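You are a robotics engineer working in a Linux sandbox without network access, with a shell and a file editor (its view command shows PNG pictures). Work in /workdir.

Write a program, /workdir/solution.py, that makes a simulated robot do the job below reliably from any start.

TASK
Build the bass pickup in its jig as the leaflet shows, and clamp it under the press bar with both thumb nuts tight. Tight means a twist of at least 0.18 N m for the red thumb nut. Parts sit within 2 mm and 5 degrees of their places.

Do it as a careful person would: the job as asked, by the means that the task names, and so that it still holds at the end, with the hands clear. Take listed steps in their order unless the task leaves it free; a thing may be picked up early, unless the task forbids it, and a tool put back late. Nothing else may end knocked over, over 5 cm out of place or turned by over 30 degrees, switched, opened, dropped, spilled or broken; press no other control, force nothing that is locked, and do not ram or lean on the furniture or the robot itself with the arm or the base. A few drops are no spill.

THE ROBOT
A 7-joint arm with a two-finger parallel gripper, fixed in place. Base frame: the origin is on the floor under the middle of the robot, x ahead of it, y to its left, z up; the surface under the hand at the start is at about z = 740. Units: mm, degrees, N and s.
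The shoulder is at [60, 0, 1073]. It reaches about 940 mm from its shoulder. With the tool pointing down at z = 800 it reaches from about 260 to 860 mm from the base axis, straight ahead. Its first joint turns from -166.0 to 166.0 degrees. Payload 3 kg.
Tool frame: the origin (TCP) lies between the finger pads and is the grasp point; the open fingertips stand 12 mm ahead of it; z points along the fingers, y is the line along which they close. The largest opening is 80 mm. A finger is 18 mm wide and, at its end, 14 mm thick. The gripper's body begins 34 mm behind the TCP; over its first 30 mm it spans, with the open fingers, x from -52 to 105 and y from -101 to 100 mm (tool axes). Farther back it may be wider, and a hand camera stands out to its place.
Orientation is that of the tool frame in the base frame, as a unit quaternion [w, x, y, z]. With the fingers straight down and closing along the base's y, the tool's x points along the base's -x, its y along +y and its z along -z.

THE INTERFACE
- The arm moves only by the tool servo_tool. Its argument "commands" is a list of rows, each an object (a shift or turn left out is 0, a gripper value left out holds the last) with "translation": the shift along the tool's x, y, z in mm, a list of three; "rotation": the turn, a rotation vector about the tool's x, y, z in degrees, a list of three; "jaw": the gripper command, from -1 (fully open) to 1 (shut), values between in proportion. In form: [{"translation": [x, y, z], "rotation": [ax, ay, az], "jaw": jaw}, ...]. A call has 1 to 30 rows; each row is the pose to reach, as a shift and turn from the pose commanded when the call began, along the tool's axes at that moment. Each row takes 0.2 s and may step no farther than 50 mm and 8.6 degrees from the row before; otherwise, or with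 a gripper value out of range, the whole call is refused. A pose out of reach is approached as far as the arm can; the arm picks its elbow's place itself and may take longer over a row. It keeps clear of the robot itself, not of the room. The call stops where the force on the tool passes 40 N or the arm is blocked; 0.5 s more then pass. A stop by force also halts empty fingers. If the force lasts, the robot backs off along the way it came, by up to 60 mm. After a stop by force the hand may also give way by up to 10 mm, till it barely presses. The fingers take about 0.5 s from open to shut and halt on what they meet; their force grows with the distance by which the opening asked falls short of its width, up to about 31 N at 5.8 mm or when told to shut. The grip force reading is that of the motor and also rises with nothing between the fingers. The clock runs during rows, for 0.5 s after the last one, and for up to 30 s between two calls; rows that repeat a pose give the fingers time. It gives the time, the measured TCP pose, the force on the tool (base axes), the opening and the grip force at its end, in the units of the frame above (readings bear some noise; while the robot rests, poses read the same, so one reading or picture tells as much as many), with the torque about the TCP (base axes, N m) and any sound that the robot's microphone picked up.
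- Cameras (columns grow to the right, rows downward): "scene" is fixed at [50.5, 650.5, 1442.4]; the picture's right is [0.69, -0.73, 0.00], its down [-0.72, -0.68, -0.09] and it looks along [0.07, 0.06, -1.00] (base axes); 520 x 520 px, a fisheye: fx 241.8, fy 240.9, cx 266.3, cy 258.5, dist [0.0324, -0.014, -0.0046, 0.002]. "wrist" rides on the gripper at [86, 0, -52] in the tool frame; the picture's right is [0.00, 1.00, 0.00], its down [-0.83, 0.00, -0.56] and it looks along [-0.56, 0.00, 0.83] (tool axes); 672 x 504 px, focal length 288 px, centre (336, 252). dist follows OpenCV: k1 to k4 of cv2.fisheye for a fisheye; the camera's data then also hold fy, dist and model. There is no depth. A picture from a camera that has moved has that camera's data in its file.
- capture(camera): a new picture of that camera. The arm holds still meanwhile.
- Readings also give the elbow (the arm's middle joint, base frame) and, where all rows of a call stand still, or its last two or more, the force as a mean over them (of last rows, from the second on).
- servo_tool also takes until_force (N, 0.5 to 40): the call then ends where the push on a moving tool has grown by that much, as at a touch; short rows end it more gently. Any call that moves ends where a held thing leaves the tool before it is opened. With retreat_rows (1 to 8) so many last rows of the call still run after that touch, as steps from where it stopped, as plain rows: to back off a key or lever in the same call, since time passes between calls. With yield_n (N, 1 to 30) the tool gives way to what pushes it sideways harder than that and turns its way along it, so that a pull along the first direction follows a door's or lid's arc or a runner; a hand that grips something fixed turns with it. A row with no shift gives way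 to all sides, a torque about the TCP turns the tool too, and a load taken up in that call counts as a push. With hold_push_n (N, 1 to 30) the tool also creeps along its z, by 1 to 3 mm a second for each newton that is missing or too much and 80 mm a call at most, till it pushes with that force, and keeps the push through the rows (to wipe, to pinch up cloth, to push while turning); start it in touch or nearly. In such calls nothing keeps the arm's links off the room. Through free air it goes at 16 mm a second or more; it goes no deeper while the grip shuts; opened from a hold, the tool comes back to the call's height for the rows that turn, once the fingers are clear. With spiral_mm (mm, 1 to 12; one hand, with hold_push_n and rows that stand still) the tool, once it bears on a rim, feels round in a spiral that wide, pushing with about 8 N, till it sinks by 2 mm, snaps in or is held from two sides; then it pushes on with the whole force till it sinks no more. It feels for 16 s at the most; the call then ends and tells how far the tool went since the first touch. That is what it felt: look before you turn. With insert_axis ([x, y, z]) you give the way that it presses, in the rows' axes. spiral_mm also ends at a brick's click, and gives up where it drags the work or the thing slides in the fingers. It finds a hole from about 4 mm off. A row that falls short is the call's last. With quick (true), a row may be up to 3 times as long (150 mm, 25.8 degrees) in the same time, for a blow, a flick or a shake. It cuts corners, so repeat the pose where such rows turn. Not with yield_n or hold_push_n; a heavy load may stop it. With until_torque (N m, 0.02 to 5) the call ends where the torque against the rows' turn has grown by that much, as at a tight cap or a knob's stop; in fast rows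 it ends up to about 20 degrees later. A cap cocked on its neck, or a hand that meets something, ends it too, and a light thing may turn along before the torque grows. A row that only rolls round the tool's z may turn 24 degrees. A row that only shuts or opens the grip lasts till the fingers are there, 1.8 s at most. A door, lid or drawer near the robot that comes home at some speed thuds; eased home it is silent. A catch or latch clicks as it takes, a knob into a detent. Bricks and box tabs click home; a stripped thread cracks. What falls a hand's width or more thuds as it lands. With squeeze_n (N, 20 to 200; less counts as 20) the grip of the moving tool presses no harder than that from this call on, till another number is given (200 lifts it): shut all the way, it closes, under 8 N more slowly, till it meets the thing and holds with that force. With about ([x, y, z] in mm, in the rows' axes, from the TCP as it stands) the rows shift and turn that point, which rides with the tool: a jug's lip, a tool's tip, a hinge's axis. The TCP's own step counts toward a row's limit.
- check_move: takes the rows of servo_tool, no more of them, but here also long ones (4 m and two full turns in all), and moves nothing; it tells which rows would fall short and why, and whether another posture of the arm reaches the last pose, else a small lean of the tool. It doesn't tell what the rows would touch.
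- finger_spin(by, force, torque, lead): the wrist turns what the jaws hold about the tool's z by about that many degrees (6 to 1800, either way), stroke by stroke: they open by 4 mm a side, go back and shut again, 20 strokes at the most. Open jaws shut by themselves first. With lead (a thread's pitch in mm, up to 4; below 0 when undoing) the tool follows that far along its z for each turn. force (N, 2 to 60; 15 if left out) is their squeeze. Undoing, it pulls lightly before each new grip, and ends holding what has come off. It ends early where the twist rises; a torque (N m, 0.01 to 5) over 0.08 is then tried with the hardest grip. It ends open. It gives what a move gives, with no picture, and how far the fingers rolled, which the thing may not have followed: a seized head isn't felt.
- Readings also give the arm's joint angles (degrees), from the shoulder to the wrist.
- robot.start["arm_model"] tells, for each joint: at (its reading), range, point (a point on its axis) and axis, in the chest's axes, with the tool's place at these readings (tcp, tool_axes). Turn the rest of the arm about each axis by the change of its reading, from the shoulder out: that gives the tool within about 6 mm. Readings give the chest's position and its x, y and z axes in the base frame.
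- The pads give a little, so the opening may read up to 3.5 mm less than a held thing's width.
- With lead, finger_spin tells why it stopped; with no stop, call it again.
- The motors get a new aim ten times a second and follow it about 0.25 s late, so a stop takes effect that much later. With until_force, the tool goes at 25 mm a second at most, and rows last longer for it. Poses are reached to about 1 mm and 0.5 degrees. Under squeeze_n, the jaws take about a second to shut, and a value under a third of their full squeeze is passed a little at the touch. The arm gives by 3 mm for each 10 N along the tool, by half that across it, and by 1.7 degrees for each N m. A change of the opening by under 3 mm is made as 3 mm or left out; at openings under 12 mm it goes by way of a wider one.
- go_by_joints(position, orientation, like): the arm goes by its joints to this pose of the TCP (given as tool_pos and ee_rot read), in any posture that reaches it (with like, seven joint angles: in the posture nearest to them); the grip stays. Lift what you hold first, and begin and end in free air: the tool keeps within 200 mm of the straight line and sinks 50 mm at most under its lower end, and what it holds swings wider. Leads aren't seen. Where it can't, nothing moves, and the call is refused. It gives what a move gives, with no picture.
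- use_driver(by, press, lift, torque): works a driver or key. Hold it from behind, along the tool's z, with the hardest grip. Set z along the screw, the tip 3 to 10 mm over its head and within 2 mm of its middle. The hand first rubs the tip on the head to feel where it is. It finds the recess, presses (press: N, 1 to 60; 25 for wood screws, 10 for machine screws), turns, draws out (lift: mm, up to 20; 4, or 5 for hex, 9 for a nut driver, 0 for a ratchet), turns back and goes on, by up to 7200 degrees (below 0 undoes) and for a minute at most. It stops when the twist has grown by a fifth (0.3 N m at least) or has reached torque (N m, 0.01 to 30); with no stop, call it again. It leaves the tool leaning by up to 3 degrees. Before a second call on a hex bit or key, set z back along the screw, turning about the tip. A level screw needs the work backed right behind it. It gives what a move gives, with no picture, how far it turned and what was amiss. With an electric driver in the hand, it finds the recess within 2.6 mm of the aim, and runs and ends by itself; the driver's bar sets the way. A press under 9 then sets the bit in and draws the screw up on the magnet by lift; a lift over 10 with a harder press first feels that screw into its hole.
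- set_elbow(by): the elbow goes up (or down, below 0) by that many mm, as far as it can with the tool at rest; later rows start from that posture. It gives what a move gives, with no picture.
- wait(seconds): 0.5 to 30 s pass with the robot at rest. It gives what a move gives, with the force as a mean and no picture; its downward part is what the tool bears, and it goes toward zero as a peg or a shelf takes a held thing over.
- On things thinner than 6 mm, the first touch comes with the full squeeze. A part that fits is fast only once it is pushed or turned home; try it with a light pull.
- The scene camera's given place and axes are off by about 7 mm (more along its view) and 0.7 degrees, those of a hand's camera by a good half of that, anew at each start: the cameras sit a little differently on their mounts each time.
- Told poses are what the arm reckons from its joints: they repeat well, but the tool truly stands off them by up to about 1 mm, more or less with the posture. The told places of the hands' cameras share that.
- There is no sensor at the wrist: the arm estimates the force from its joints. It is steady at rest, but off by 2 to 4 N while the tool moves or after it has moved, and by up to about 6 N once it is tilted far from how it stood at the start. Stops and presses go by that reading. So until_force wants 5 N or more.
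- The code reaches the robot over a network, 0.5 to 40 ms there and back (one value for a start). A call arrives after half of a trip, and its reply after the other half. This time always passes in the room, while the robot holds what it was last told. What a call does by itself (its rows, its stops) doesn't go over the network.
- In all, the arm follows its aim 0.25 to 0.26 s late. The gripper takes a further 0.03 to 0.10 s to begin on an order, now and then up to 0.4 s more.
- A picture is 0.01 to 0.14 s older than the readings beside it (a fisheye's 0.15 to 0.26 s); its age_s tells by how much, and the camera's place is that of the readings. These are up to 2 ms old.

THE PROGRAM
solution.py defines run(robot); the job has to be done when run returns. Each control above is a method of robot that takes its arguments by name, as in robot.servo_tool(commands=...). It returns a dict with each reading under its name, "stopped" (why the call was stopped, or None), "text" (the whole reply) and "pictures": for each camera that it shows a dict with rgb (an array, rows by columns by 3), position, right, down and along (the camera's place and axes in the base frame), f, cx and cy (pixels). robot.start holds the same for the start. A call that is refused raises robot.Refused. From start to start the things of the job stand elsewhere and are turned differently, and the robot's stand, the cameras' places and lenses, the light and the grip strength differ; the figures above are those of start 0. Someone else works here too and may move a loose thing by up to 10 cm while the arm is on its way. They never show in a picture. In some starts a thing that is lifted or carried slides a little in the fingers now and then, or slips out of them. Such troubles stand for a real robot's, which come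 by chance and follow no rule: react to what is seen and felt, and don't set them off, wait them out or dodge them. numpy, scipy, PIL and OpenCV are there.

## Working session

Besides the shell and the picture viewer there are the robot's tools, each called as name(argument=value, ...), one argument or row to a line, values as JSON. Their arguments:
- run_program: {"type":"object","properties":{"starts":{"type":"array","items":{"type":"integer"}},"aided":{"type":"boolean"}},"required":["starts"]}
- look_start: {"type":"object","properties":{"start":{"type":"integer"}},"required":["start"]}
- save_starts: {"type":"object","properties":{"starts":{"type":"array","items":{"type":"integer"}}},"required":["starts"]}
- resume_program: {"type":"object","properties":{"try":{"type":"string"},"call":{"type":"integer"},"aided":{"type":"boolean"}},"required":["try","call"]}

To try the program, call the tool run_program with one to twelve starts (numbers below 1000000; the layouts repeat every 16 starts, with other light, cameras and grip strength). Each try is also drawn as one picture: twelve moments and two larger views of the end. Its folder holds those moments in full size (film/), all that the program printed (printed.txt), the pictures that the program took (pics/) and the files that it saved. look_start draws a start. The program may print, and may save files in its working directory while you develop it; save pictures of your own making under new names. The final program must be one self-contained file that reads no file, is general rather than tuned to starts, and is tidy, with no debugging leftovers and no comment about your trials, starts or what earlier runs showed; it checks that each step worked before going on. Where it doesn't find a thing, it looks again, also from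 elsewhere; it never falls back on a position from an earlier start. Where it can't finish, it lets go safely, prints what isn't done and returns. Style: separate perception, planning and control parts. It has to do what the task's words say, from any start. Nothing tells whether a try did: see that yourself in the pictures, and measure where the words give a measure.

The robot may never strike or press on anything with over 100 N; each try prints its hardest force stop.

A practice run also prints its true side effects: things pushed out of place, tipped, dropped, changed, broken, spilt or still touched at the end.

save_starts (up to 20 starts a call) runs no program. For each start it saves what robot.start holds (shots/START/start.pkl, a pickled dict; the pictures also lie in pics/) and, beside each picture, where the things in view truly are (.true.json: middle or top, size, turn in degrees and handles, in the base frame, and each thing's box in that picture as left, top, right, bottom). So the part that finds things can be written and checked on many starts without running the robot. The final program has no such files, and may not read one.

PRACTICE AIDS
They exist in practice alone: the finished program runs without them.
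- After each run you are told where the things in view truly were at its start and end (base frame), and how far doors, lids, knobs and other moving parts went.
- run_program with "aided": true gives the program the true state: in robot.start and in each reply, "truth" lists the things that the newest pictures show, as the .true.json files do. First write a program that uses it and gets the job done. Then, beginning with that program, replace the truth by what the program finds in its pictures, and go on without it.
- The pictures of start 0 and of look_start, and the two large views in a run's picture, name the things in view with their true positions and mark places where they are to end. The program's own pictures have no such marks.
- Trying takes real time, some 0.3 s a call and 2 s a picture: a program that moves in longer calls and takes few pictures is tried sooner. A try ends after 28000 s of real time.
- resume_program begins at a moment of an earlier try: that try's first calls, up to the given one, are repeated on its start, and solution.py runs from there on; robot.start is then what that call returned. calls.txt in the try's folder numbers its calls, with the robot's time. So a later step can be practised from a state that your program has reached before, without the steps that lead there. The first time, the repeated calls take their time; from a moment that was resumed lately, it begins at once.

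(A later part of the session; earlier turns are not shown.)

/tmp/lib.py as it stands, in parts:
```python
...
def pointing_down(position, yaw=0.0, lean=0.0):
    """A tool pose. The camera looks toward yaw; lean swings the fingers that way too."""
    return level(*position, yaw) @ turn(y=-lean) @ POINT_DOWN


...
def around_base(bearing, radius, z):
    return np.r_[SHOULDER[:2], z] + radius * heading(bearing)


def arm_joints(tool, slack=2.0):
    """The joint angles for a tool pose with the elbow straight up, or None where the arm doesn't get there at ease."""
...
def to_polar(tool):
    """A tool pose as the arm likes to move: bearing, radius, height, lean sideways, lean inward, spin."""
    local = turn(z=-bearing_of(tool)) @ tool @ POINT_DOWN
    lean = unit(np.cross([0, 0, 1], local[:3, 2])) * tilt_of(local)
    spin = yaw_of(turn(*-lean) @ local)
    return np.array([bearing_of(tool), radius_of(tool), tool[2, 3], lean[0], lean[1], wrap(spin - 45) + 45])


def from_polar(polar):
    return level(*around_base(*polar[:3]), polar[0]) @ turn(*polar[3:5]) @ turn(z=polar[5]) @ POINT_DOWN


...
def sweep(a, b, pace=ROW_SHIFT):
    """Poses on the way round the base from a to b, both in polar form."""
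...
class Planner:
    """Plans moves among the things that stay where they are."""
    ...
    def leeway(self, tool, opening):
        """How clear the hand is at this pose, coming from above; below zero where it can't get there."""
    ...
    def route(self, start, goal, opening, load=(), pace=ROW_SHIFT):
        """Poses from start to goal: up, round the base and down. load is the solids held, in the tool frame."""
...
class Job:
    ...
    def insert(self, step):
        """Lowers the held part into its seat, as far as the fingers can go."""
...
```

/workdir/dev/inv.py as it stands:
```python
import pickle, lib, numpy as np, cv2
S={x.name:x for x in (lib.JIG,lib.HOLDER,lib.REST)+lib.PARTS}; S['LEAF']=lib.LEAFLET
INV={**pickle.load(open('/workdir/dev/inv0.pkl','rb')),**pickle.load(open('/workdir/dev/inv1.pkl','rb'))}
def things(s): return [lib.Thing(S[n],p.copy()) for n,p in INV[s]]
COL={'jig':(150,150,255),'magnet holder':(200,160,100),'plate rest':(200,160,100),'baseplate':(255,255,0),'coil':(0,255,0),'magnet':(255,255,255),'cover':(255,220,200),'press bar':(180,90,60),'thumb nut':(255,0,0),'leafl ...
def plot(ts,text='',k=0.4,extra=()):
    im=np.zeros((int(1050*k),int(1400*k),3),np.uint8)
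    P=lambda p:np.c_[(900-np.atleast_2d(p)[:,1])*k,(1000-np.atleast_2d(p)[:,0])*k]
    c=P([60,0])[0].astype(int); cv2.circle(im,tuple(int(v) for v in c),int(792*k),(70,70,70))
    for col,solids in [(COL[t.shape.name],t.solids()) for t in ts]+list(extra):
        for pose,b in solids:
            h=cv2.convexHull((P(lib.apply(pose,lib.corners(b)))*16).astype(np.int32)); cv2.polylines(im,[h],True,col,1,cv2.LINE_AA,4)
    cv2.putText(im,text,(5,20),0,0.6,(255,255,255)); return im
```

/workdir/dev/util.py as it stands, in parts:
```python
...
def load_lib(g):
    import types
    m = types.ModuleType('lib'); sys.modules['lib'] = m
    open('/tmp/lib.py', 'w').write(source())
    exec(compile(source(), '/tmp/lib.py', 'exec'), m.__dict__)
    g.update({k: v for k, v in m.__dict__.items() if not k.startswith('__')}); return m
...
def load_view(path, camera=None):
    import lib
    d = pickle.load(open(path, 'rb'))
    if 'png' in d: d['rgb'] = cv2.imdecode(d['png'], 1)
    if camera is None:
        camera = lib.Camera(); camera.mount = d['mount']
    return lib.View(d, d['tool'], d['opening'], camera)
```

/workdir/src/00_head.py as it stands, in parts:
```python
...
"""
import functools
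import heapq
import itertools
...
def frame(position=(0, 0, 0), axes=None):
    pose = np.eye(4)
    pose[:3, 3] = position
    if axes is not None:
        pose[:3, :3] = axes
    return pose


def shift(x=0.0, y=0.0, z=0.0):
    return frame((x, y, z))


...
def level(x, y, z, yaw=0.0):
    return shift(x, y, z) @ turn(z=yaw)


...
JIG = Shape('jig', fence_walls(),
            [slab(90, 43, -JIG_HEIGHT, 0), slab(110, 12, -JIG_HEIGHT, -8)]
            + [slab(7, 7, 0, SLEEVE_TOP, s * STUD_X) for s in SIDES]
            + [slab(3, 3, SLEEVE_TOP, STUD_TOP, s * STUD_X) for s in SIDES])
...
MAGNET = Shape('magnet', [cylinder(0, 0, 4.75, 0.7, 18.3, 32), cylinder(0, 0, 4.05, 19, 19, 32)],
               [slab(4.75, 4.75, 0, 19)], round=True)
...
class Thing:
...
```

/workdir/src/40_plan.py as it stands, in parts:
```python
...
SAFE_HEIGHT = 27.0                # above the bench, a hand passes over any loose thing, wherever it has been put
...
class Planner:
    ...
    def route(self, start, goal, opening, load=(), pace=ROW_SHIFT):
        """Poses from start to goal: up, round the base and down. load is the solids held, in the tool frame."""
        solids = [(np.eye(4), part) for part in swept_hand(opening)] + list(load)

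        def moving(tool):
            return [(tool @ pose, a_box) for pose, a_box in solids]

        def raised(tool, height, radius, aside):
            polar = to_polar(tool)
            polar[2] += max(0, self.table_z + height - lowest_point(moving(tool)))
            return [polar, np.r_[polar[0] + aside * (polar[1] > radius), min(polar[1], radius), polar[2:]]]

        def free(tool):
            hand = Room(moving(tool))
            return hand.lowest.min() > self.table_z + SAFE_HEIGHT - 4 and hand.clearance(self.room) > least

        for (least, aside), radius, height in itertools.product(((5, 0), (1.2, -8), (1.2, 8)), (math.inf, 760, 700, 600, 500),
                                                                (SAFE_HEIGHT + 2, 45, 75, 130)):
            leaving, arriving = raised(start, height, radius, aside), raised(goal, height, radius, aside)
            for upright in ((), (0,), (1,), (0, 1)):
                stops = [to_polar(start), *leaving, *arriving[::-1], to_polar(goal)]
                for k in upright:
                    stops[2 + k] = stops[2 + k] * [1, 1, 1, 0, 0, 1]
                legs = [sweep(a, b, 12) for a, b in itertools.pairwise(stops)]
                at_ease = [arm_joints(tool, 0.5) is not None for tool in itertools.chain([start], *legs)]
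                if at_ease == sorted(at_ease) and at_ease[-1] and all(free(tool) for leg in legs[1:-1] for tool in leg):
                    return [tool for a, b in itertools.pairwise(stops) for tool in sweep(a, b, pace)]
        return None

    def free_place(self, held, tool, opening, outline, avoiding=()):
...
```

```bash
cd /workdir; sed -n 220,430p src/60_job.py; cat dev/drop.py dev/dbg.py
```

```text
        """Gets a part of this shape into the fingers, held as fitting it needs."""
        for _ in range(10):
            if not self.bench.lying_about(shape):
                self.search_bench(shape)
            self.arm.raise_elbow()
            move = next_move(self.bench, shape)
            if move is None:
                self.look_around(self.bench.lying_about(shape)[0].pose)
                raise Setback(f'the {shape.name} is out of reach')
            if move.grasp is None:
                self.drag(move.thing, move.poses)
            elif self.take(move.thing, move.grasp):
                if self.held.shape is shape and fit_for_fitting(self.held):
                    return
                self.set_down(avoiding=[] if self.held.shape.name == shape.name else self.bench.lying_about(shape))
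        raise Setback(f'there is no good hold of the {shape.name}')

    # ---- Fitting parts ----

    def seat_of(self, step):
        return (self.bench.jig if step.base is None else self.bench.built[step.base]).pose @ step.seat

    def look_at_jig(self):
        """A picture over the jig. Where it shows the fence, it also tells how far the arm's reckoning is off here."""
        view, jig = self.arm.look(), self.bench.jig
        held = [Thing(self.held.shape, view.tool @ self.held.pose)] if self.held else []
        solids = jig.solids()[2:] + solids_of(self.bench.built + held)
        fit = fit_pose(JIG, self.drift @ jig.pose, [view], (0.7, 0.7, 0.5, 0, 0, 0.2), solids, search=False)
        if fit.quality > 0.7 and fit.share > 0.15:
            self.drift = fit.pose @ inverse(jig.pose)
        return view

    def line_up(self, pose):
        """Brings the held part to this pose over the jig, by sight."""
        self.measure_hold(self.look_at_jig())
        self.arm.settle(self.drift @ pose @ inverse(self.held.pose), 0.45)

    def height_over(self, seat):
        return (inverse(self.drift @ seat) @ self.arm.pose @ self.held.pose)[2, 3]

    def insert(self, step):
        """Lowers the held part into its seat, as far as the fingers can go."""
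        arm, seat = self.arm, self.seat_of(step)
        hover = seat @ shift(z=step.entry + 2.5)
        self.go(shift(z=6) @ self.drift @ hover @ inverse(self.held.pose))
        arm.move_to(self.drift @ hover @ inverse(self.held.pose))
        for attempt, aside in enumerate(PROBES):
            self.line_up(hover @ shift(*aside))
            end = NUT_ON_THREAD if step.shape is NUT else self.planner().lowest_hold(self.held, seat)
            if end > step.entry - 2:
                raise Setback(f'the {step.shape.name} has slid too far in the fingers')
            arm.lower(self.height_over(seat) - end + (2.0 if end < 1 or step.shape is NUT else 0))
            if self.height_over(seat) > end + 1.2:
                arm.lower(self.height_over(seat) - end + 0.5)
            if self.height_over(seat) > end + 1.2 and attempt in (1, 4) and step.shape is not MAGNET:
                arm.feel_for_hole()
            if self.height_over(seat) < end + 1.2:
                return
            arm.move_to(self.drift @ hover @ inverse(self.held.pose), pace=5.0)
        raise Setback(f'the {step.shape.name} did not go in')

    def look_at_seat(self, step, proud):
        """Fits the step's part to a picture of its seat, over which it may stand proud by about that much."""
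        seat, shape = self.seat_of(step), step.shape
        self.go(shift(z=max(shape.height, 14) + FINGERTIP + 22) @ seat @ POINT_DOWN, 80)
        self.bench.built.append(Thing(shape, seat))
        view = self.look_at_jig()
        self.bench.built.pop()
        spread = (0.4, 0.4, proud, 0, 0, 0) if shape.round else (0.5, 0.5, proud, 1, 1, 1)
        solids = solids_of(self.bench.things())
        fit = fit_pose(shape, self.drift @ seat, [view], spread, solids)
        if abs(step_between(self.drift @ seat, fit.pose)[2]) < 1.5 and shape is not NUT and fit.quality > 0.4:
            flat = fit_pose(shape, self.drift @ seat, [view], (0.3, 0.3, 0, 0, 0, 0 if shape.round else 0.3), solids, search=False)
            fit = flat if flat.quality > fit.quality - 0.1 else fit
        return Fit(inverse(self.drift) @ fit.pose, fit.quality)

    def seen_in_place(self, step):
        """The pose of the step's part if a picture shows it in its seat, else None."""
        fit = self.look_at_seat(step, 2.0)
        off = step_between(self.seat_of(step), fit.pose)
        clear = fit.quality > (0.42 if step.shape.round else 0.6)
        return fit.pose if clear and np.linalg.norm(off[:3]) < 1.8 and np.linalg.norm(off[3:]) < 3 else None

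    def straddle(self, nut, spin):
        """Puts the open fingers round a nut that sits on its stud."""
        grasp = grip(NUT, GRIP_HEIGHT[NUT])
        tool = from_polar(np.r_[to_polar(self.drift @ nut @ grasp.tool)[:3], 0, 0, spin])
        self.go(shift(z=NUT.height) @ tool, grasp.opening)
        if self.arm.lower(NUT.height, 2.0) > 2.5:
            raise Setback('the fingers met something beside the thumb nut')

    def screw_on(self, step):
        """Runs the held nut down until it bears on the bar."""
        seat, self.held = self.seat_of(step), None
        for _ in range(4):
            for _ in range(3):
                if self.arm.spin(TIGHT + 0.07):
                    break
            fit = self.look_at_seat(step, 4.0)
            height = step_between(seat, fit.pose)[2]
            if fit.quality < 0.4 or height < 1:
                return
            self.straddle(seat @ shift(z=height), 90)

    def tighten(self, nut):
        """Turns a nut with the hardest grip, a lobe at a time, until its twist is surely over what counts as tight.

        Once the pads slip, the twist peaks at each lobe. Single readings are coarse, so lobes are averaged.
        """
        arm, idle, twists = self.arm, [], []
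        for _ in range(5):
            self.straddle(nut.pose, 185)
            idle += arm.twists(NUT_LOBE) + arm.twists(NUT_LOBE)
            arm.set_opening(0)
            lobes, surely = [], 0.0
            while surely < TIGHT and to_polar(arm.pose)[5] > -70:
                lobes.append(arm.twists(NUT_LOBE))
                twist = np.mean(lobes, axis=0).max() - np.mean(idle)
                surely = twist - TWIST_NOISE / math.sqrt(len(lobes))
            twists.append(twist)
            arm.set_opening(arm.opening + 14)
            if surely >= TIGHT:
                return twist
        if max(twists) < TIGHT:
            raise Setback(f'the thumb nut takes a twist of only {max(twists):.2f} N m')
        return max(twists)

    def fit(self, step):
        """Fits one part and sees that it is in its place."""
        pose = self.seen_in_place(step) if self.bench.missing(step.shape) else None
        if pose is None:
            while self.mishaps:
                self.bench.add_strays(*self.mishaps.pop())
            self.fetch(step.shape)
            self.insert(step)
            if step.shape is NUT:
                self.screw_on(step)
            else:
                self.let_go()
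            pose = self.seen_in_place(step)
        if pose is None:
            raise Setback(f'the {step.shape.name} is not seen in its place')
        self.bench.built.append(Thing(step.shape, pose))

    # ---- The whole job ----

    def free_hand(self):
        """Lifts the hand clear after a setback, and sets down what it still holds."""
        arm = self.arm
        if self.held and not arm.holds(self.held.shape):
            self.held = None
        if not self.held:
            arm.set_opening(min(80, arm.opening + 8) if arm.opening > 5 else 14)
        arm.follow(line(arm.pose, shift(z=SAFE_HEIGHT) @ arm.pose, 10))
        if self.held:
            self.set_down()

    def recover(self):
        place = self.arm.pose
        self.free_hand()
        if self.outline is not None:
            self.mishaps = [self.look_around(place)]

    def persist(self, action, *arguments, attempts=8):
        """Does something, and tries it again after each setback."""
        for attempt in range(1, attempts + 1):
            try:
                if attempt > 1:
                    self.recover()
                return action(*arguments)
            except Setback as setback:
                if attempt == attempts:
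                    raise Stuck(setback) from None
                print(f'Trying again: {setback}.')

    def carry_out(self):
        self.persist(self.take_stock, attempts=3)
        for step in STEPS:
            self.persist(self.fit, step)
            self.to_do.pop(0)
        for nut in self.bench.built[-2:]:
            print(f'A thumb nut is tight at about {self.persist(self.tighten, nut, attempts=2):.2f} N m.')
            self.to_do.pop(0)

    def withdraw(self):
        """Leaves the hand empty and clear of the work. What it can't carry away, it lets go right under it."""
        try:
            self.free_hand()
        except (Setback, Stuck):
            if self.held:
                self.arm.lower(self.arm.pose[2, 3] - self.bench.table_z, 2.0)
                self.let_go()
        self.arm.follow(line(self.arm.pose, shift(z=70) @ self.arm.pose, 15))


def run(robot):
    job = Job(robot)
    try:
        job.carry_out()
        print('The pickup is built and clamped.')
    except Stuck as stuck:
        print(f'Stopped: {stuck}. Not done: {", ".join(job.to_do)}.')
    job.withdraw()
# practice only: lets go of parts on the way, to exercise the recovery
_R = [None]; _dropped = set(); _insert = Job.insert
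def insert(self, step):
    r = _R[0] = _R[0] or np.random.default_rng(int(self.arm.look().image.sum()) % 100000)
    k = [i for i, s in enumerate(STEPS) if s is step][0]
    if k not in _dropped:
        _dropped.add(k)
        if r.random() < 0.45:
            arm = self.arm; goal = self.seat_of(step) @ shift(z=step.entry + 8.5) @ inverse(self.held.pose)
            poses = self.planner().route(arm.pose, goal, arm.opening, self.held.solids(), CARRY_PACE)
            marks = [t for t in self.bench.things() if t.shape in (JIG, HOLDER, REST)]
            near = [i for i, p in enumerate(poses[:-2]) if min(math.dist(p[:2, 3], t.pose[:2, 3]) for t in marks) < 90]
            i = r.choice(near) if near and r.random() < 0.7 else r.integers(max(1, len(poses) - 2))
            log('DROP', step.shape.name, poses[i][:3, 3], 'jig frame', apply(inverse(self.bench.jig.pose), poses[i][:3, 3]))
            rows = [{'translation': s[:3].tolist(), 'rotation': s[3:].tolist()} for s in (step_between(arm.pose, p) for p in poses[:i + 2])][:30]
            for row in rows[max(0, len(rows) - 3):]: row['jaw'] = float(1 - (arm.opening + 8) / 40)
            arm.read(arm.robot.servo_tool(commands=rows)); arm.set_opening(0)
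            raise Setback('practice drop of the ' + step.shape.name)
    return _insert(self, step)
Job.insert = insert
_forced = [0]; _move_for = move_for
def move_for(bench, things):
    mv = _move_for(bench, things)
    if mv and mv.thing.fallen and _forced[0] < 2 and _R[0].random() < 0.5:
        angle = int(_R[0].choice([20, 30, 45, 60, 75, 90, 90, 120, 150])); _forced[0] += 1
        grips = fallen_grips((angle,)); grips = [(_R[0].uniform(0, 12), g) for _, g in grips]
        g = Planner(bench.things(mv.thing), bench.table_z).best_grasp(mv.thing, grips)
        if g: log('FORCED', angle, apply(inverse(g.tool), (0, 0, 9.5)), 'lean', round(tilt_of(mv.thing.pose @ g.tool @ POINT_DOWN))); return Move(mv.thing, grasp=g)
    return mv
import pickle, re, time, traceback
np.set_printoptions(precision=1, suppress=True, linewidth=220)
_log = open('log.txt', 'w'); _n = [0]; _depth = [0]; _calls = [0]
def log(*a): print(' ' * _depth[0], *a, file=_log, flush=True)
def _short(x):
    if isinstance(x, Thing) and x.fallen: c = x.pose @ inverse(ON_ITS_SIDE); return f'{x.shape.name}_@{c[:3, 3]}/y{yaw_of(c):.0f}/t{tilt_of(c):.0f}'
    if isinstance(x, Thing): return f'{x.shape.name}@{x.pose[:3, 3]}/y{yaw_of(x.pose):.0f}/t{tilt_of(x.pose):.0f}'
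    if isinstance(x, Shape): return x.name
    if isinstance(x, Step): return x.shape.name
    if isinstance(x, Grasp): return f'G{x.tool[:3, 3]} y{yaw_of(x.tool @ POINT_DOWN):.0f} t{tilt_of(x.tool @ POINT_DOWN):.0f} o{x.opening:.0f}'
    if isinstance(x, np.ndarray) and x.shape == (4, 4): return str(x[:3, 3])
    if isinstance(x, (float, np.floating)): return f'{x:.2f}' if abs(x) < 1 else f'{x:.1f}'
    if isinstance(x, (list, tuple)): return f'[{len(x)}]'
    if isinstance(x, View): return 'view'
    return str(x)[:30]
def _wrap(cls, name):
    f = getattr(cls, name)
    def g(self, *a, **k):
        log(f'{name}({", ".join(map(_short, a))}) #{_calls[0]}'); _depth[0] += 1
        try:
            r = f(self, *a, **k)
            if r is not None and not isinstance(r, list): log('->', _short(r))
            return r
        except Exception as e:
            if not hasattr(e, 'told'): e.told = 1; log('!!', repr(e))
            raise
        finally: _depth[0] -= 1
    setattr(cls, name, g)
for _m in 'take_stock look_around search_bench take set_down drag insert seen_in_place screw_on recover fit tighten withdraw find_astray'.split():
    if hasattr(Job, _m): _wrap(Job, _m)
for _m in 'lower feel_for_hole slide spin'.split(): _wrap(Arm, _m)
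_settle = Arm.settle
def settle(self, goal, *a, **k):
    before = self.pose; _settle(self, goal, *a, **k)
    if traceback.extract_stack(limit=2)[0].name == 'line_up': log('lined', step_between(goal, before)[[0, 1, 5]], step_between(goal, self.pose)[[0, 1, 3, 4, 5]]); self.lined = goal
Arm.settle = settle
_lower = Arm.lower
def lower(self, *a, **k):
    r = _lower(self, *a, **k)
    if traceback.extract_stack(limit=2)[0].name == 'insert': log('aside', step_between(self.lined, self.pose)[[0, 1, 3, 4, 5]])
    return r
Arm.lower = lower
_look = Arm.look
def look(self):
    v = _look(self); _calls[0] += 1; v.n = _n[0]; _n[0] += 1
    pickle.dump(dict(png=cv2.imencode('.png', v.image.astype(np.uint8))[1], f=v.focal, cx=v.centre[0] + .5, cy=v.centre[1] + .5, tool=v.tool, opening=v.opening, mount=v.camera.mount), open(f'v_{v.n:03d}.pkl', 'wb'))
    return v
Arm.look = look
_read = Arm.read
def read(self, reply):
    _read(self, reply); _calls[0] += 1 if hasattr(self, 'began') else 0; self.began = 1
    extra = [l for l in self.text.split('\n') if ': [' not in l and not l.startswith(('time_s', 'grip_width', 'gripper_force', 'chest'))]
    if extra or self.stopped: log('   *', f"t{reply['time_s']:.0f}", self.pose[:3, 3], 'F', self.force, 'o', self.opening, str(extra)[:260])
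Arm.read = read
_fit = fit_pose
def fit_pose(shape, guess, views, spread, solids=(), search=True):
    r = _fit(shape, guess, views, spread, solids, search)
    who = traceback.extract_stack(limit=2)[0].name
    if who in ('look_at_seat', 'look_at_jig') or (who == 'fit_hold' and (spread[1] < 0.45 or r.quality > 0.6)) or (who == 'refit' and spread[0] > 1.5):
        log(f'fit {who} v{getattr(views[0], "n", -1)} {shape.name} q{r.quality:.2f} s{r.share:.2f}', step_between(guess, r.pose))
    return r
_update = Bench.update
def update(self, views, area):
    before = list(self.loose); _update(self, views, area)
    same = lambda t, ts: any(u.shape is t.shape and distance(u.pose, t.pose) < 4 for u in ts)
    log('update', [v.n for v in views][::max(1, len(views) - 1)], 'new:', [_short(t) for t in self.loose if not same(t, before)], 'gone:', [_short(t) for t in before if not same(t, self.loose)])
Bench.update = update
_elbow = Arm.raise_elbow
def raise_elbow(self):
    j, p = self.joints, self.pose; _elbow(self)
    if j is not self.joints: log('elbow', j, self.joints, step_between(p, self.pose)[:3])
Arm.raise_elbow = raise_elbow
_run = run
def run(robot):
    t = time.time()
    try: _run(robot)
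    except Exception: log(traceback.format_exc()); raise
    finally: print('real time %.0f s, %d calls, %d pictures' % (time.time() - t, _calls[0], _n[0]))
_stray = find_stray
def find_stray(app, views, *a):
    t = time.process_time(); r = _stray(app, views, *a); log('STRAY', app.shape.name, [v.n for v in views], _short(r), f'{time.process_time() - t:.0f}s'); return r
```

```bash
cd /workdir; cat dev/build.py; cat dev/sim.py; cat dev/surv.py; cat dev/lg.sh dev/dl.sh; python3 dev/build.py dev/dbg.py; wc solution.py
```

```text
"""build.py [extra.py ...]: solution.py = src/*.py + extras"""
import sys; sys.path.insert(0,'/workdir/dev')
from util import source
open('/workdir/solution.py','w').write(source()+''.join('\n\n'+open(f).read() for f in sys.argv[1:]))
compile(open('/workdir/solution.py').read(),'solution.py','exec')
"""Offline run of the fetch logic (things teleport). sim.py real|shuffled first last"""
import sys,time; sys.path.insert(0,'dev')
from util import *; m=load_lib(globals()); import inv; from top import top
np.set_printoptions(precision=0,suppress=True,linewidth=200)
S=dict(inv.S,leaflet=LEAFLET)
REAL={}
for run in sorted(glob.glob('runs/*/bench.pkl')): REAL[int(run.split('start')[1].split('/')[0])%16]=[Thing(S[n],p) for n,p in pickle.load(open(run,'rb'))]
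def bench_of(ts):
    b=Bench(ts[0].pose,[t for t in ts if t.shape is LEAFLET][0]); b.loose=[t for t in ts if t.shape not in (JIG,LEAFLET)]; return b
POOL={s:[] for s in PARTS}
for ts in REAL.values():
    j=bench_of(ts).jig.pose
    for t in ts:
        if t.shape in PARTS: POOL[t.shape].append(apply(inverse(j),t.pose[:3,3])[:2])
def layout(kind,n):
    r=np.random.default_rng(n); ts=[Thing(t.shape,t.pose.copy()) for t in REAL[n%16]]
    if kind=='real':
        for t in ts:
            if t.shape is LEAFLET: t.pose=shift(*r.normal(0,1.2,2))@t.pose
            elif t.shape is not JIG and tilt_of(t.pose)<3: t.pose=shift(*r.normal(0,0.7,2))@t.pose
        return bench_of(ts)
    b=bench_of([t for t in ts if t.shape not in PARTS]); leaf=b.fixed[1].pose; foot=level(*leaf[:3,3],yaw_of(leaf))
    for shape in (BAR,PLATE,COVER,COIL,COIL,NUT,NUT)+(MAGNET,)*8:
        while True:
            xy=POOL[shape][r.integers(len(POOL[shape]))]+r.normal(0,25,2); p=level(*apply(b.jig.pose,(*xy,0))[:2],b.table_z,r.uniform(0,360)); t=Thing(shape,p)
            if kind=='fallen' and shape is MAGNET and r.random()<0.3: t.pose=p@ON_ITS_SIDE
            if 320<radius_of(p)<870 and Room(t.solids()).clearance(Room(solids_of(b.things())+[(foot,box((-212,212),(0,300),(-10,30)))]))>15: break
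        b.loose.append(t)
    return b
def play(b):
    outline=b.outline(); msg=[]; tz=b.table_z
    for step in STEPS:
        shape=step.shape; over=b.jig.pose@shift(z=50)@grip(shape,5).tool; at=over
        for _ in range(12):
            t0=time.time(); mv=next_move(b,shape); dt=time.time()-t0
            if mv is None: return False,msg+[f'STUCK {shape.name} r{radius_of(b.lying_about(shape)[0].pose):.0f} {dt:.0f}s']
            th=mv.thing; tag=th.shape.name[:4]+('*' if th.shape is not shape else '')+('_' if th.fallen else '')
            if mv.poses:
                if Planner(b.things(),tz).route(at,shift(z=20)@mv.poses[0],50) is None: return False,msg+['NOROUTE drag '+tag]
                th.pose=level(*(th.pose+mv.poses[-1]-mv.poses[0])[:2,3],tz,yaw_of(th.pose)); at=shift(z=27)@mv.poses[-1]
                msg.append(f'drag {tag} {len(mv.poses)*8} {dt:.0f}s'); continue
            tool=th.pose@mv.grasp.tool
            if Planner(b.things(),tz).route(at,shift(z=27)@tool,mv.grasp.opening) is None: return False,msg+['NOROUTE to '+tag]
            b.loose.remove(th); held=as_gripped(th,tool); P=Planner(b.things(),tz); at=shift(z=29)@tool
            if th.shape is shape and fit_for_fitting(held):
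                if P.route(at,over,2*shape.half[1],held.solids()) is None: return False,msg+['NOROUTE back '+tag]
                break
            spot=P.free_place(held,at,mv.grasp.opening+3,outline,[] if th.shape is shape else b.lying_about(shape))
            if spot is None: return False,msg+['NOPLACE '+tag]
            rel,rest=release_poses(held); goal=shift(z=8)@spot@rel@inverse(held.pose)
            if P.route(at,goal,2*th.shape.half[1],held.solids()) is None: return False,msg+['NOROUTE place '+tag]
            b.loose.append(Thing(th.shape,level(*spot[:2,3],tz,yaw_of(spot))@rest)); at=shift(z=20)@goal; msg.append(f'move {tag}'+'X'*bool(held_crosswise(held)))
        else: return False,msg+['LOOP '+shape.name]
    return True,msg
if __name__=='__main__':
    for n in (range(int(sys.argv[2]),int(sys.argv[3])) if len(sys.argv)==4 else map(int,sys.argv[2].split(','))):
        b=layout(sys.argv[1],n); t0=time.time(); ok,msg=play(b); print(n,n%16,'ok ' if ok else 'BAD',f'{time.time()-t0:.0f}s','; '.join(msg),flush=True)
        if not ok: pickle.dump([(t.shape.name,t.pose) for t in b.things()],open(f'/tmp/bad_{sys.argv[1]}{n}.pkl','wb'))
import sys,re; sys.path.insert(0,'/workdir/dev')
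from util import *; m=load_lib(globals())
np.set_printoptions(precision=1,suppress=True,linewidth=200)
def survey(run):
    """first survey of a run: bench (fixed things only) and the views"""
    first=int(re.search(r'fit (?:refit|look_at_seat) v(\d+)',open(run+'/log.txt').read()).group(1))
    fs=sorted(glob.glob(run+'/v_*.pkl'))[:first+1]; cam=load_view(fs[-1]).camera
    vs=[load_view(f,cam) for f in fs[:-1]]
    for k,v in enumerate(vs): v.n=k
    far=[v for v in vs if v.tool[2,3]>970]; near=[v for v in vs if v.tool[2,3]<=970]
    jig=next(f for f in map(fit_jig,near[::-1]) if f).pose; jig=level(*jig[:2,3],756.3,yaw_of(jig))
    return Bench(jig,find_leaflet(far[-16:],jig,739.9)),far[-16:]
def tint(shape,pose,views,solids):
    s=[f for f in (colours(shape,pose,v,solids) for v in views) if f]
    if not s: return None
    r,g,b=np.median([np.log(np.median(t,0)+10)-np.log(np.median(q,0)+10) for t,q in s],axis=0); return np.round([(r+g+b)/3,r-g,g-b],2).tolist()
#!/bin/bash
# lg.sh run [from] [to]
sed -e "s/, 'stops so far[^']*'//; s/'stops so far[^']*'\(, \)\?//" runs/$1/log.txt | grep -v "\[\]$\|look_at_jig\|elbow\|far as the arm can: row 1'\]" | sed -e 's/(the readings are from after the stop); the commanded pose is now the measured one//; s/^ *//; s/the force on the tool changed by as much as was asked; the commanded pose now lies on the row.s line, as far along as the tool got/touch/; s/stopped: the twist at the wrist rose to the torque asked for/twist/' | awk '/^->/{printf " %s", $0; next}{printf "\n%s", $0}' | cut -c1-${W:-170} | sed -n "${2:-1},${3:-2000}p"
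#!/bin/bash
# dl.sh run: drops and what followed
W=400 ./dev/lg.sh $1 | grep "DROP\|STRAY\|FORCED\|^!!\|^update\|left the tool\|^search" | grep -v "^!!.*\(practice\|fell short\)\|new: \[\] gone: \[\]" | sed "s/F \[.*left the tool.*/SLIP/; s/ -> \[2\]//; s/magnet/m/g; s/Setback//; s/\.[0-9]//g; s/  */ /g; s/gone: \[\]//; s/'//g" | tail -n +2 | cut -c1-${W:-200}
 1876 11597 94028 solution.py
```

```bash
cd /workdir; grep -n "no clear way" -B14 -A6 runs/020_start10/log.txt | cut -c1-210 | head -120
```

```text
413-   look_around([540.  120.  739.7]) #516
414-    update [163, 166] new: [] gone: []
415-    -> [2]
416-     * t808 [540.1 120.6 929.8] F [ 0.8 -0.6 -0.1] o 79.4 ['out of reach, approached as far as the arm can: row 1']
417-  elbow [  77.8    7.7  -63.3  137.4   10.7   39.5 -182.4] [  77.8    7.8  -63.3  137.4   10.7   39.5 -182.3] [-0.1 -0.   0.1]
418-  take(magnet@[544.4 110.5 744.5]/y22/t90, G[-10.7   0.   17.2] y0 t41 o24) #525
419-   lower(25.9, 2.0) #529
420-    -> -0.24
421-   lower(4.0, 0.50) #532
422-       * t820 [532.1 123.4 755.2] F [2.8 2.6 2.3] o 24.1 ["stopped in row 7: the force on the tool changed by as much as was asked; the commanded pose now lies on the row's line, as far along as the tool go
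423-    -> 2.9
424-   fit fit_hold v169 magnet q0.47 s0.57 [ 0.9 -0.1 -0.2  1.  -2.8  0. ]
425-   -> True
426-  set_down() #537
427:   !! Setback('there is no clear way for the hand')
428- recover() #537
429-  set_down() #538
430-   lower(11.0) #540
431-       * t840 [532.4 144.4 759.9] F [1.5 0.8 0.1] o 8.0 ["stopped in row 12: the force on the tool changed by as much as was asked; the commanded pose now lies on the row's line, as far along as the tool go
432-    -> 4.0
433-  look_around([531.7 123.6 784.7]) #543
434-   update [] new: [] gone: []
435-   -> [2]
436- fit(magnet) #543
437-     * t853 [532.5 145.  786.6] F [ 1.4  0.5 -0.4] o 15.7 ['out of reach, approached as far as the arm can: row 1']
438-  elbow [100.   66.1 -58.7 135.5  92.   20.5   1.3] [ 76.7  40.8 -46.4 145.6  10.9  -6.8  59.7] [-0.   0.3  0.1]
439-  take(magnet@[540.  140.  739.7]/y-30/t0, G[ 0. -0. 23.] y105 t0 o24) #544
440:   !! Setback('there is no clear way for the hand')
441- recover() #544
442-  look_around([532.5 145.  786.6]) #546
443-   update [] new: [] gone: []
444-   -> [2]
445- fit(magnet) #546
446-     * t867 [532.2 145.  813.6] F [1.8 0.9 0.4] o 23.8 ['out of reach, approached as far as the arm can: row 1']
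447-  elbow [ 81.4  37.3 -51.7 147.2  10.9  -3.9  58. ] [ 70.4  30.9 -53.2 141.3 -61.    1.7 116. ] [-0.3  0.  -0.1]
448-  take(magnet@[540.  140.  739.7]/y-30/t0, G[ 0. -0. 23.] y105 t0 o24) #547
449:   !! Setback('there is no clear way for the hand')
450- recover() #547
451-  look_around([532.2 145.  813.6]) #549
452-   update [170, 173] new: [] gone: []
453-   -> [2]
454- fit(magnet) #557
455-  take(magnet@[538.7 140.6 739.6]/y0/t0, G[-0. -0. 23.] y75 t0 o24) #557
```

```bash
cd /workdir; ls runs/020_start10 | grep -v "^v_" ; sed -n 530,552p runs/020_start10/calls.txt | cut -c1-220; cat dev/util.py; sed -n 395,417p runs/020_start10/log.txt | cut -c1-250
```

```text
calls.txt
film
film.png
log.txt
pics
printed.txt
solution.py
530 817.4 s servo_tool
531 817.4 s capture
532 818.4 s servo_tool
533 820.4 s servo_tool
534 821.3 s servo_tool
535 822.6 s servo_tool
536 823.9 s servo_tool
537 823.9 s capture
538 828.5 s servo_tool
539 834.5 s servo_tool
540 836.5 s servo_tool
541 839.5 s servo_tool
542 840.9 s servo_tool
543 842.2 s servo_tool
544 852.8 s set_elbow
545 856.5 s servo_tool
546 857.6 s servo_tool
547 866.9 s set_elbow
548 870.5 s servo_tool
549 871.7 s servo_tool
550 874.0 s servo_tool
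551 874.0 s capture
552 876.8 s servo_tool
import glob, pickle, sys, numpy as np, cv2
sys.path.insert(0, '/workdir/dev')
from sheet import sheet
def source(names=None):
    return ''.join(open(f).read() for f in sorted(glob.glob('/workdir/src/*.py')) if names is None or any(n in f for n in names))
def load_lib(g):
    import types
    m = types.ModuleType('lib'); sys.modules['lib'] = m
    open('/tmp/lib.py', 'w').write(source())
    exec(compile(source(), '/tmp/lib.py', 'exec'), m.__dict__)
    g.update({k: v for k, v in m.__dict__.items() if not k.startswith('__')}); return m
def draw(view, things, scale=3, margin=25, solids=(), gamma=0.8, full=False, text=None):
    import lib
    pts = [lib.Edges(view, s, p, solids).pixels for s, p in things]
    allp = np.vstack(pts) if pts else np.zeros((0, 2))
    if full or not len(allp): lo, hi = np.array([0, 0]), np.array([672, 504])
    else: lo = np.maximum(allp.min(0) - margin, 0).astype(int); hi = np.minimum(allp.max(0) + margin, [672, 504]).astype(int)
    im = cv2.resize((255 * (view.image[lo[1]:hi[1], lo[0]:hi[0]].clip(0, 255) / 255) ** gamma).astype(np.uint8), None, fx=scale, fy=scale, interpolation=cv2.INTER_CUBIC)
    for k, uv in enumerate(pts):
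        for a in (uv - lo + 0.5) * scale - 0.5: cv2.circle(im, (int(a[0] * 16), int(a[1] * 16)), int(8 + 5 * scale), [(0, 255, 0), (255, 0, 255), (0, 255, 255)][k % 3], -1, cv2.LINE_AA, 4)
    if text: cv2.putText(im, text, (3, 14), 0, 0.5, (255, 255, 0), 1, cv2.LINE_AA)
    return im
def load_view(path, camera=None):
    import lib
    d = pickle.load(open(path, 'rb'))
    if 'png' in d: d['rgb'] = cv2.imdecode(d['png'], 1)
    if camera is None:
        camera = lib.Camera(); camera.mount = d['mount']
    return lib.View(d, d['tool'], d['opening'], camera)
    -> 3.3
   look_around([540.  120.  739.7]) #491
    update [156, 159] new: ['magnet@[547.4 117.6 744.4]/y-171/t90'] gone: ['magnet@[544.8 111.8 744.4]/y120/t90']
    -> [2]
     * t772 [539.8 120.5 929.4] F [ 0.9 -0.6 -0.6] o 79.8 ['out of reach, approached as far as the arm can: row 1']
  elbow [  76.5    7.4  -62.   137.5   10.3   39.5 -182.4] [  76.5    7.4  -62.1  137.5   10.3   39.5 -182.3] [0. 0. 0.]
  take(magnet@[547.4 117.6 744.4]/y-171/t90, G[-8.1  0.   9.5] y180 t90 o24) #501
   lower(26.1, 2.0) #505
    -> 0.37
   lower(4.0, 0.50) #507
       * t780 [537.8 120.9 752.6] F [ 0.2  0.7 -0.3] o 23.8 ["stopped in row 2: the force on the tool changed by as much as was asked; the commanded pose now lies on the row's line, as far along as the tool got"]
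    -> 3.7
   fit fit_hold v162 magnet q0.50 s0.47 [ 0.2 -0.   0.2  0.  -0.7  0. ]
   -> True
  set_down() #512
   lower(11.0) #513
       * t789 [540.7 119.4 752.9] F [-0.4 -0.9  0.1] o 8.0 ["stopped in row 12: the force on the tool changed by as much as was asked; the commanded pose now lies on the row's line, as far along as the tool got"]
    -> 3.0
   look_around([540.  120.  739.7]) #516
    update [163, 166] new: [] gone: []
    -> [2]
     * t808 [540.1 120.6 929.8] F [ 0.8 -0.6 -0.1] o 79.4 ['out of reach, approached as far as the arm can: row 1']
  elbow [  77.8    7.7  -63.3  137.4   10.7   39.5 -182.4] [  77.8    7.8  -63.3  137.4   10.7   39.5 -182.3] [-0.1 -0.   0.1]
```

```bash
cd /workdir; export OMP_NUM_THREADS=1; (python3 dev/sim.py real 0 16 > /tmp/real.txt 2>&1 &) ; timeout 500 python3 dev/sim.py fallen 0 10; cat /tmp/real.txt
```

```text
Traceback (most recent call last):
  File "/workdir/dev/sim.py", line 57, in <module>
    b=layout(sys.argv[1],n); t0=time.time(); ok,msg=play(b); print(n,n%16,'ok ' if ok else 'BAD',f'{time.time()-t0:.0f}s','; '.join(msg),flush=True)
  File "/workdir/dev/sim.py", line 25, in layout
    xy=POOL[shape][r.integers(len(POOL[shape]))]+r.normal(0,25,2); p=level(*apply(b.jig.pose,(*xy,0))[:2],b.table_z,r.uniform(0,360)); t=Thing(shape,p)
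                   ~~~~~~~~~~^^^^^^^^^^^^^^^^^^
  File "numpy/random/_generator.pyx", line 677, in numpy.random._generator.Generator.integers
  File "numpy/random/_bounded_integers.pyx", line 1334, in numpy.random._bounded_integers._rand_int64
ValueError: high <= 0
```

```bash
cd /workdir; export OMP_NUM_THREADS=1; grep -n "^S *=" dev/inv.py; sed -i 's/^S=dict(inv.S,leaflet=LEAFLET)/S=dict(inv.S,leaflet=LEAFLET,coil=COIL)/' dev/sim.py; pkill -f sim.py; (python3 dev/sim.py real 0 16 > /tmp/real.txt 2>&1 &) ; timeout 550 python3 dev/sim.py fallen 0 10 | cut -c1-200; cat /tmp/real.txt | cut -c1-200
```

```text
2:S={x.name:x for x in (lib.JIG,lib.HOLDER,lib.REST)+lib.PARTS}; S['LEAF']=lib.LEAFLET
0 0 ok  5s move coil; move magn_X; move magn_; move magn_; move magn_; move magn_; move magn_; move cove; move pres
1 1 ok  2s 
2 2 ok  4s move magn_X; move magn_; move magn_; move magn_
3 3 ok  3s move coil; move magn_; move magn_X; move magn_; move pres
4 4 ok  3s move coil; move magn
5 5 ok  5s move coil; move coil; move magn_; move magn; move magn; move magn; move magn; move thum
6 6 ok  4s move magn_; move magn; move magn_; move magn_; move cove; move pres
7 7 ok  6s move coil; move magn_X; move magn_; move magn_; move magn_; move magn_; move magn_; move magn_; move magn_; move cove; move thum
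8 8 ok  4s move coil; move magn_X; move magn_; move magn_X; move magn_; move magn_; move magn_; move pres
9 9 ok  3s move magn_; move magn_; move magn_; move cove
0 0 ok  4s drag base 88 1s; move magn
1 1 ok  2s move pres
2 2 ok  3s move base; move coil; move cove; move pres
3 3 ok  3s move coil; move magn; move cove
4 4 ok  4s drag coil 16 2s; move coil; move magn; move cove
5 5 ok  3s move magn; move thum
6 6 ok  3s move coil; move magn; move cove
7 7 ok  4s move coil; move magn; move magn; drag pres 48 1s
8 8 ok  3s move coil
9 9 ok  4s move base; move coil; drag cove 120 2s
10 10 ok  3s move coil; move magn
11 11 ok  3s drag base 64 0s
```

```bash
cd /workdir; export OMP_NUM_THREADS=1; cat > dev/t33.py <<'E'
"""routes from leaning poses to upright ones on an empty bench"""
import sys; sys.path.insert(0,'dev')
from util import *; m=load_lib(globals())
np.set_printoptions(precision=0,suppress=True,linewidth=200)
P=Planner([Thing(JIG,level(0,-700,756))],740.)
for lean in (31,-31,-49,45):
  for r in (400,450,500,600,700):
    bad=[];n=0
    for yaw in range(0,360,15):
        low=pointing_down(around_base(15,r,760),15+yaw,lean)
        if P.leeway(low,24)<0: continue
        n+=1
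        a=shift(z=27)@low
        for spin in (0,90,160):
            b=from_polar([15,r,790,0,0,spin])
            if P.route(a,b,24) is None: bad.append((yaw,spin,'out'))
            if P.route(b,a,24) is None: bad.append((yaw,spin,'in'))
    print(lean,r,n,bad)
E
python3 dev/t33.py; cat /tmp/real.txt | tail -4
```

```text
31 400 7 []
31 450 8 []
31 500 10 []
31 600 14 []
31 700 11 []
-31 400 13 []
-31 450 14 []
-31 500 15 []
-31 600 18 []
-31 700 13 []
-49 400 14 []
-49 450 14 []
-49 500 14 []
-49 600 14 []
-49 700 6 []
45 400 0 []
45 450 0 []
45 500 0 []
45 600 0 []
45 700 0 []
12 12 ok  3s move base; move coil; move coil; drag pres 104 1s
13 13 ok  2s move coil; move cove
14 14 ok  3s move base; move magn; move magn; move cove; move thum
15 15 ok  2s 
```

```bash
cd /workdir; export OMP_NUM_THREADS=1; cat dev/kin.py | head -40; grep -n "^ *update" runs/020_start10/log.txt | head -1 | cut -c1-1500
```

```text
import pickle, numpy as np
from scipy.spatial.transform import Rotation as Rot
d=pickle.load(open('shots/10/start.pkl','rb')); m=d['arm_model']
# bring the model to zero readings
pts=np.array(m['point']); ax=np.array(m['axis']); tcp=np.array(m['tcp']); T=np.array(m['tool_axes']).T
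for j in range(7):
    R=Rot.from_rotvec(ax[j]*np.radians(-m['at'][j])).as_matrix()
    o=pts[j].copy(); pts[j+1:]=(pts[j+1:]-o)@R.T+o; ax[j+1:]=ax[j+1:]@R.T; tcp=R@(tcp-o)+o; T=R@T
print(pts.round(1),ax.round(3),tcp.round(1),T.round(3),m['range'],sep='\n')
26:  update [1, 34] new: ['magnet holder@[ 610.1 -125.3  740. ]/y90/t0', 'cover@[569.9 433.6 739.5]/y37/t0', 'press bar@[ 809.9 -241.8  739.9]/y171/t0', 'baseplate@[714.1 425.7 739.8]/y150/t0', 'plate rest@[585.  300.2 739.5]/y90/t0', 'thumb nut@[749.9  10.1 739.8]/y0/t0', 'thumb nut@[ 446.4 -281.9  739.6]/y0/t0', 'coil@[731.4 233.6 739.5]/y142/t0', 'coil@[697.5 303.9 739.6]/y7/t0', 'magnet@[674.  -44.  739.7]/y0/t0', 'magnet@[ 406.  -103.   739.7]/y0/t0', 'magnet@[ 740.6 -103.4  739.6]/y0/t0', 'magnet@[ 632.7 -244.1  739.6]/y0/t0', 'magnet@[472.2 178.3 739.6]/y0/t0', 'magnet@[544.   23.4 739.7]/y0/t0', 'magnet@[559.5 137.8 739.6]/y0/t0', 'magnet@[ 829.9 -165.1  739.5]/y0/t0'] gone: []
```

```bash
cd /workdir; export OMP_NUM_THREADS=1; cat > dev/t34.py <<'E'
import sys,io,contextlib; sys.path.insert(0,'dev')
with contextlib.redirect_stdout(io.StringIO()): import kin
from util import *; m=load_lib(globals())
np.set_printoptions(precision=0,suppress=True,linewidth=200)
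def fk(q):
    tcp,T=kin.tcp.copy(),kin.T.copy()
    for j in range(6,-1,-1):
        R=Rotation.from_rotvec(kin.ax[j]*np.radians(q[j])).as_matrix(); tcp=R@(tcp-kin.pts[j])+kin.pts[j]; T=R@T
    return frame(tcp+[0,0,1073.1],T)
a=fk([76.7,40.8,-46.4,145.6,10.9,-6.8,59.7]); print(a[:3,3],to_polar(a),arm_joints(a))
a[:3,3]=[532.5,145,786.6]
P=Planner([Thing(JIG,level(0,-700,756))],740.)
for dz in (0,10,20,40,80): print(dz,arm_joints(shift(z=dz)@a,0.5))
b=pointing_down((540,140,790),105)
print(P.route(a,b,24) is None)
P=Planner([Thing(JIG,level(0,-700,756)),Thing(MAGNET,level(540,140,739.7))],739.7);print(P.route(a,b,24) is None)
v=load_view('runs/020_start10/v_169.pkl'); print(to_polar(v.tool),arm_joints(v.tool))
E
python3 dev/t34.py
```

```text
[532. 146. 787.] [ 17. 494. 787. -23. -21. -47.] [ 37.  35.   0. 136.  56. -27.   4.]
0 [ 37.  35.   0. 136.  56. -27.   4.]
10 [ 37.  34.   0. 136.  58. -27.   1.]
20 [ 37.  33.   0. 135.  57. -26.  -6.]
40 [ 37.  29.   0. 136.  50. -22.  -5.]
80 None
True
True
[ 15. 488. 785. -47. -13. 105.] [ 27.  28.   0. 133. -69.  50. -30.]
```

```bash
cd /workdir; export OMP_NUM_THREADS=1; python3 - <<'E'
import sys; sys.path.insert(0,'/workdir/dev'); from ed import *
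sub('src/40_plan.py', '''        for (least, aside), radius, height in itertools.product(((5, 0), (1.2, -8), (1.2, 8)), (math.inf, 760, 700, 600, 500),
                                                                (SAFE_HEIGHT + 2, 45, 75, 130)):
''', '''        found = None
        gaps, radii, heights = ((5, 0), (1.2, -8), (1.2, 8)), (math.inf, 760, 700, 600, 500), (SAFE_HEIGHT + 2, 45, 75, 130)
        for (least, aside), radius, height in itertools.product(gaps, radii, heights):
''')
sub('src/40_plan.py', '''                if at_ease == sorted(at_ease) and at_ease[-1] and all(free(tool) for leg in legs[1:-1] for tool in leg):
                    return [tool for a, b in itertools.pairwise(stops) for tool in sweep(a, b, pace)]
        return None
''', '''                easy = at_ease == sorted(at_ease)
                if (easy or found is None) and at_ease[-1] and all(free(tool) for leg in legs[1:-1] for tool in leg):
                    found = [tool for a, b in itertools.pairwise(stops) for tool in sweep(a, b, pace)]
                    if easy:
                        return found
        return found
''')
sub('src/40_plan.py', '''        """Poses from start to goal: up, round the base and down. load is the solids held, in the tool frame."""
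''', '''        """Poses from start to goal: up, round the base and down, if possible with the arm at ease all the way. Or None.

        load is the solids held, in the tool frame.
        """
''')
sub('src/60_job.py', '''        print(f'Stopped: {stuck}. Not done: {", ".join(job.to_do)}.')
''', '''        left = ', '.join(f'{task} ({count})' for task, count in collections.Counter(job.to_do).items())
        print(f'Stopped: {stuck}. Not done: {left}.')
''')
sub('src/00_head.py', 'import functools\n', 'import collections\nimport functools\n')
E
python3 dev/t34.py; grep -n "DROP" runs/020_start3/log.txt | head; python3 dev/build.py dev/dbg.py dev/drop.py
```

```text
[532. 146. 787.] [ 17. 494. 787. -23. -21. -47.] [ 37.  35.   0. 136.  56. -27.   4.]
0 [ 37.  35.   0. 136.  56. -27.   4.]
10 [ 37.  34.   0. 136.  58. -27.   1.]
20 [ 37.  33.   0. 135.  57. -26.  -6.]
40 [ 37.  29.   0. 136.  50. -22.  -5.]
80 None
False
False
[ 15. 488. 785. -47. -13. 105.] [ 27.  28.   0. 133. -69.  50. -30.]
39:  DROP baseplate [596.8 292.4 781.9] jig frame [-7.9 48.1 25.7]
```

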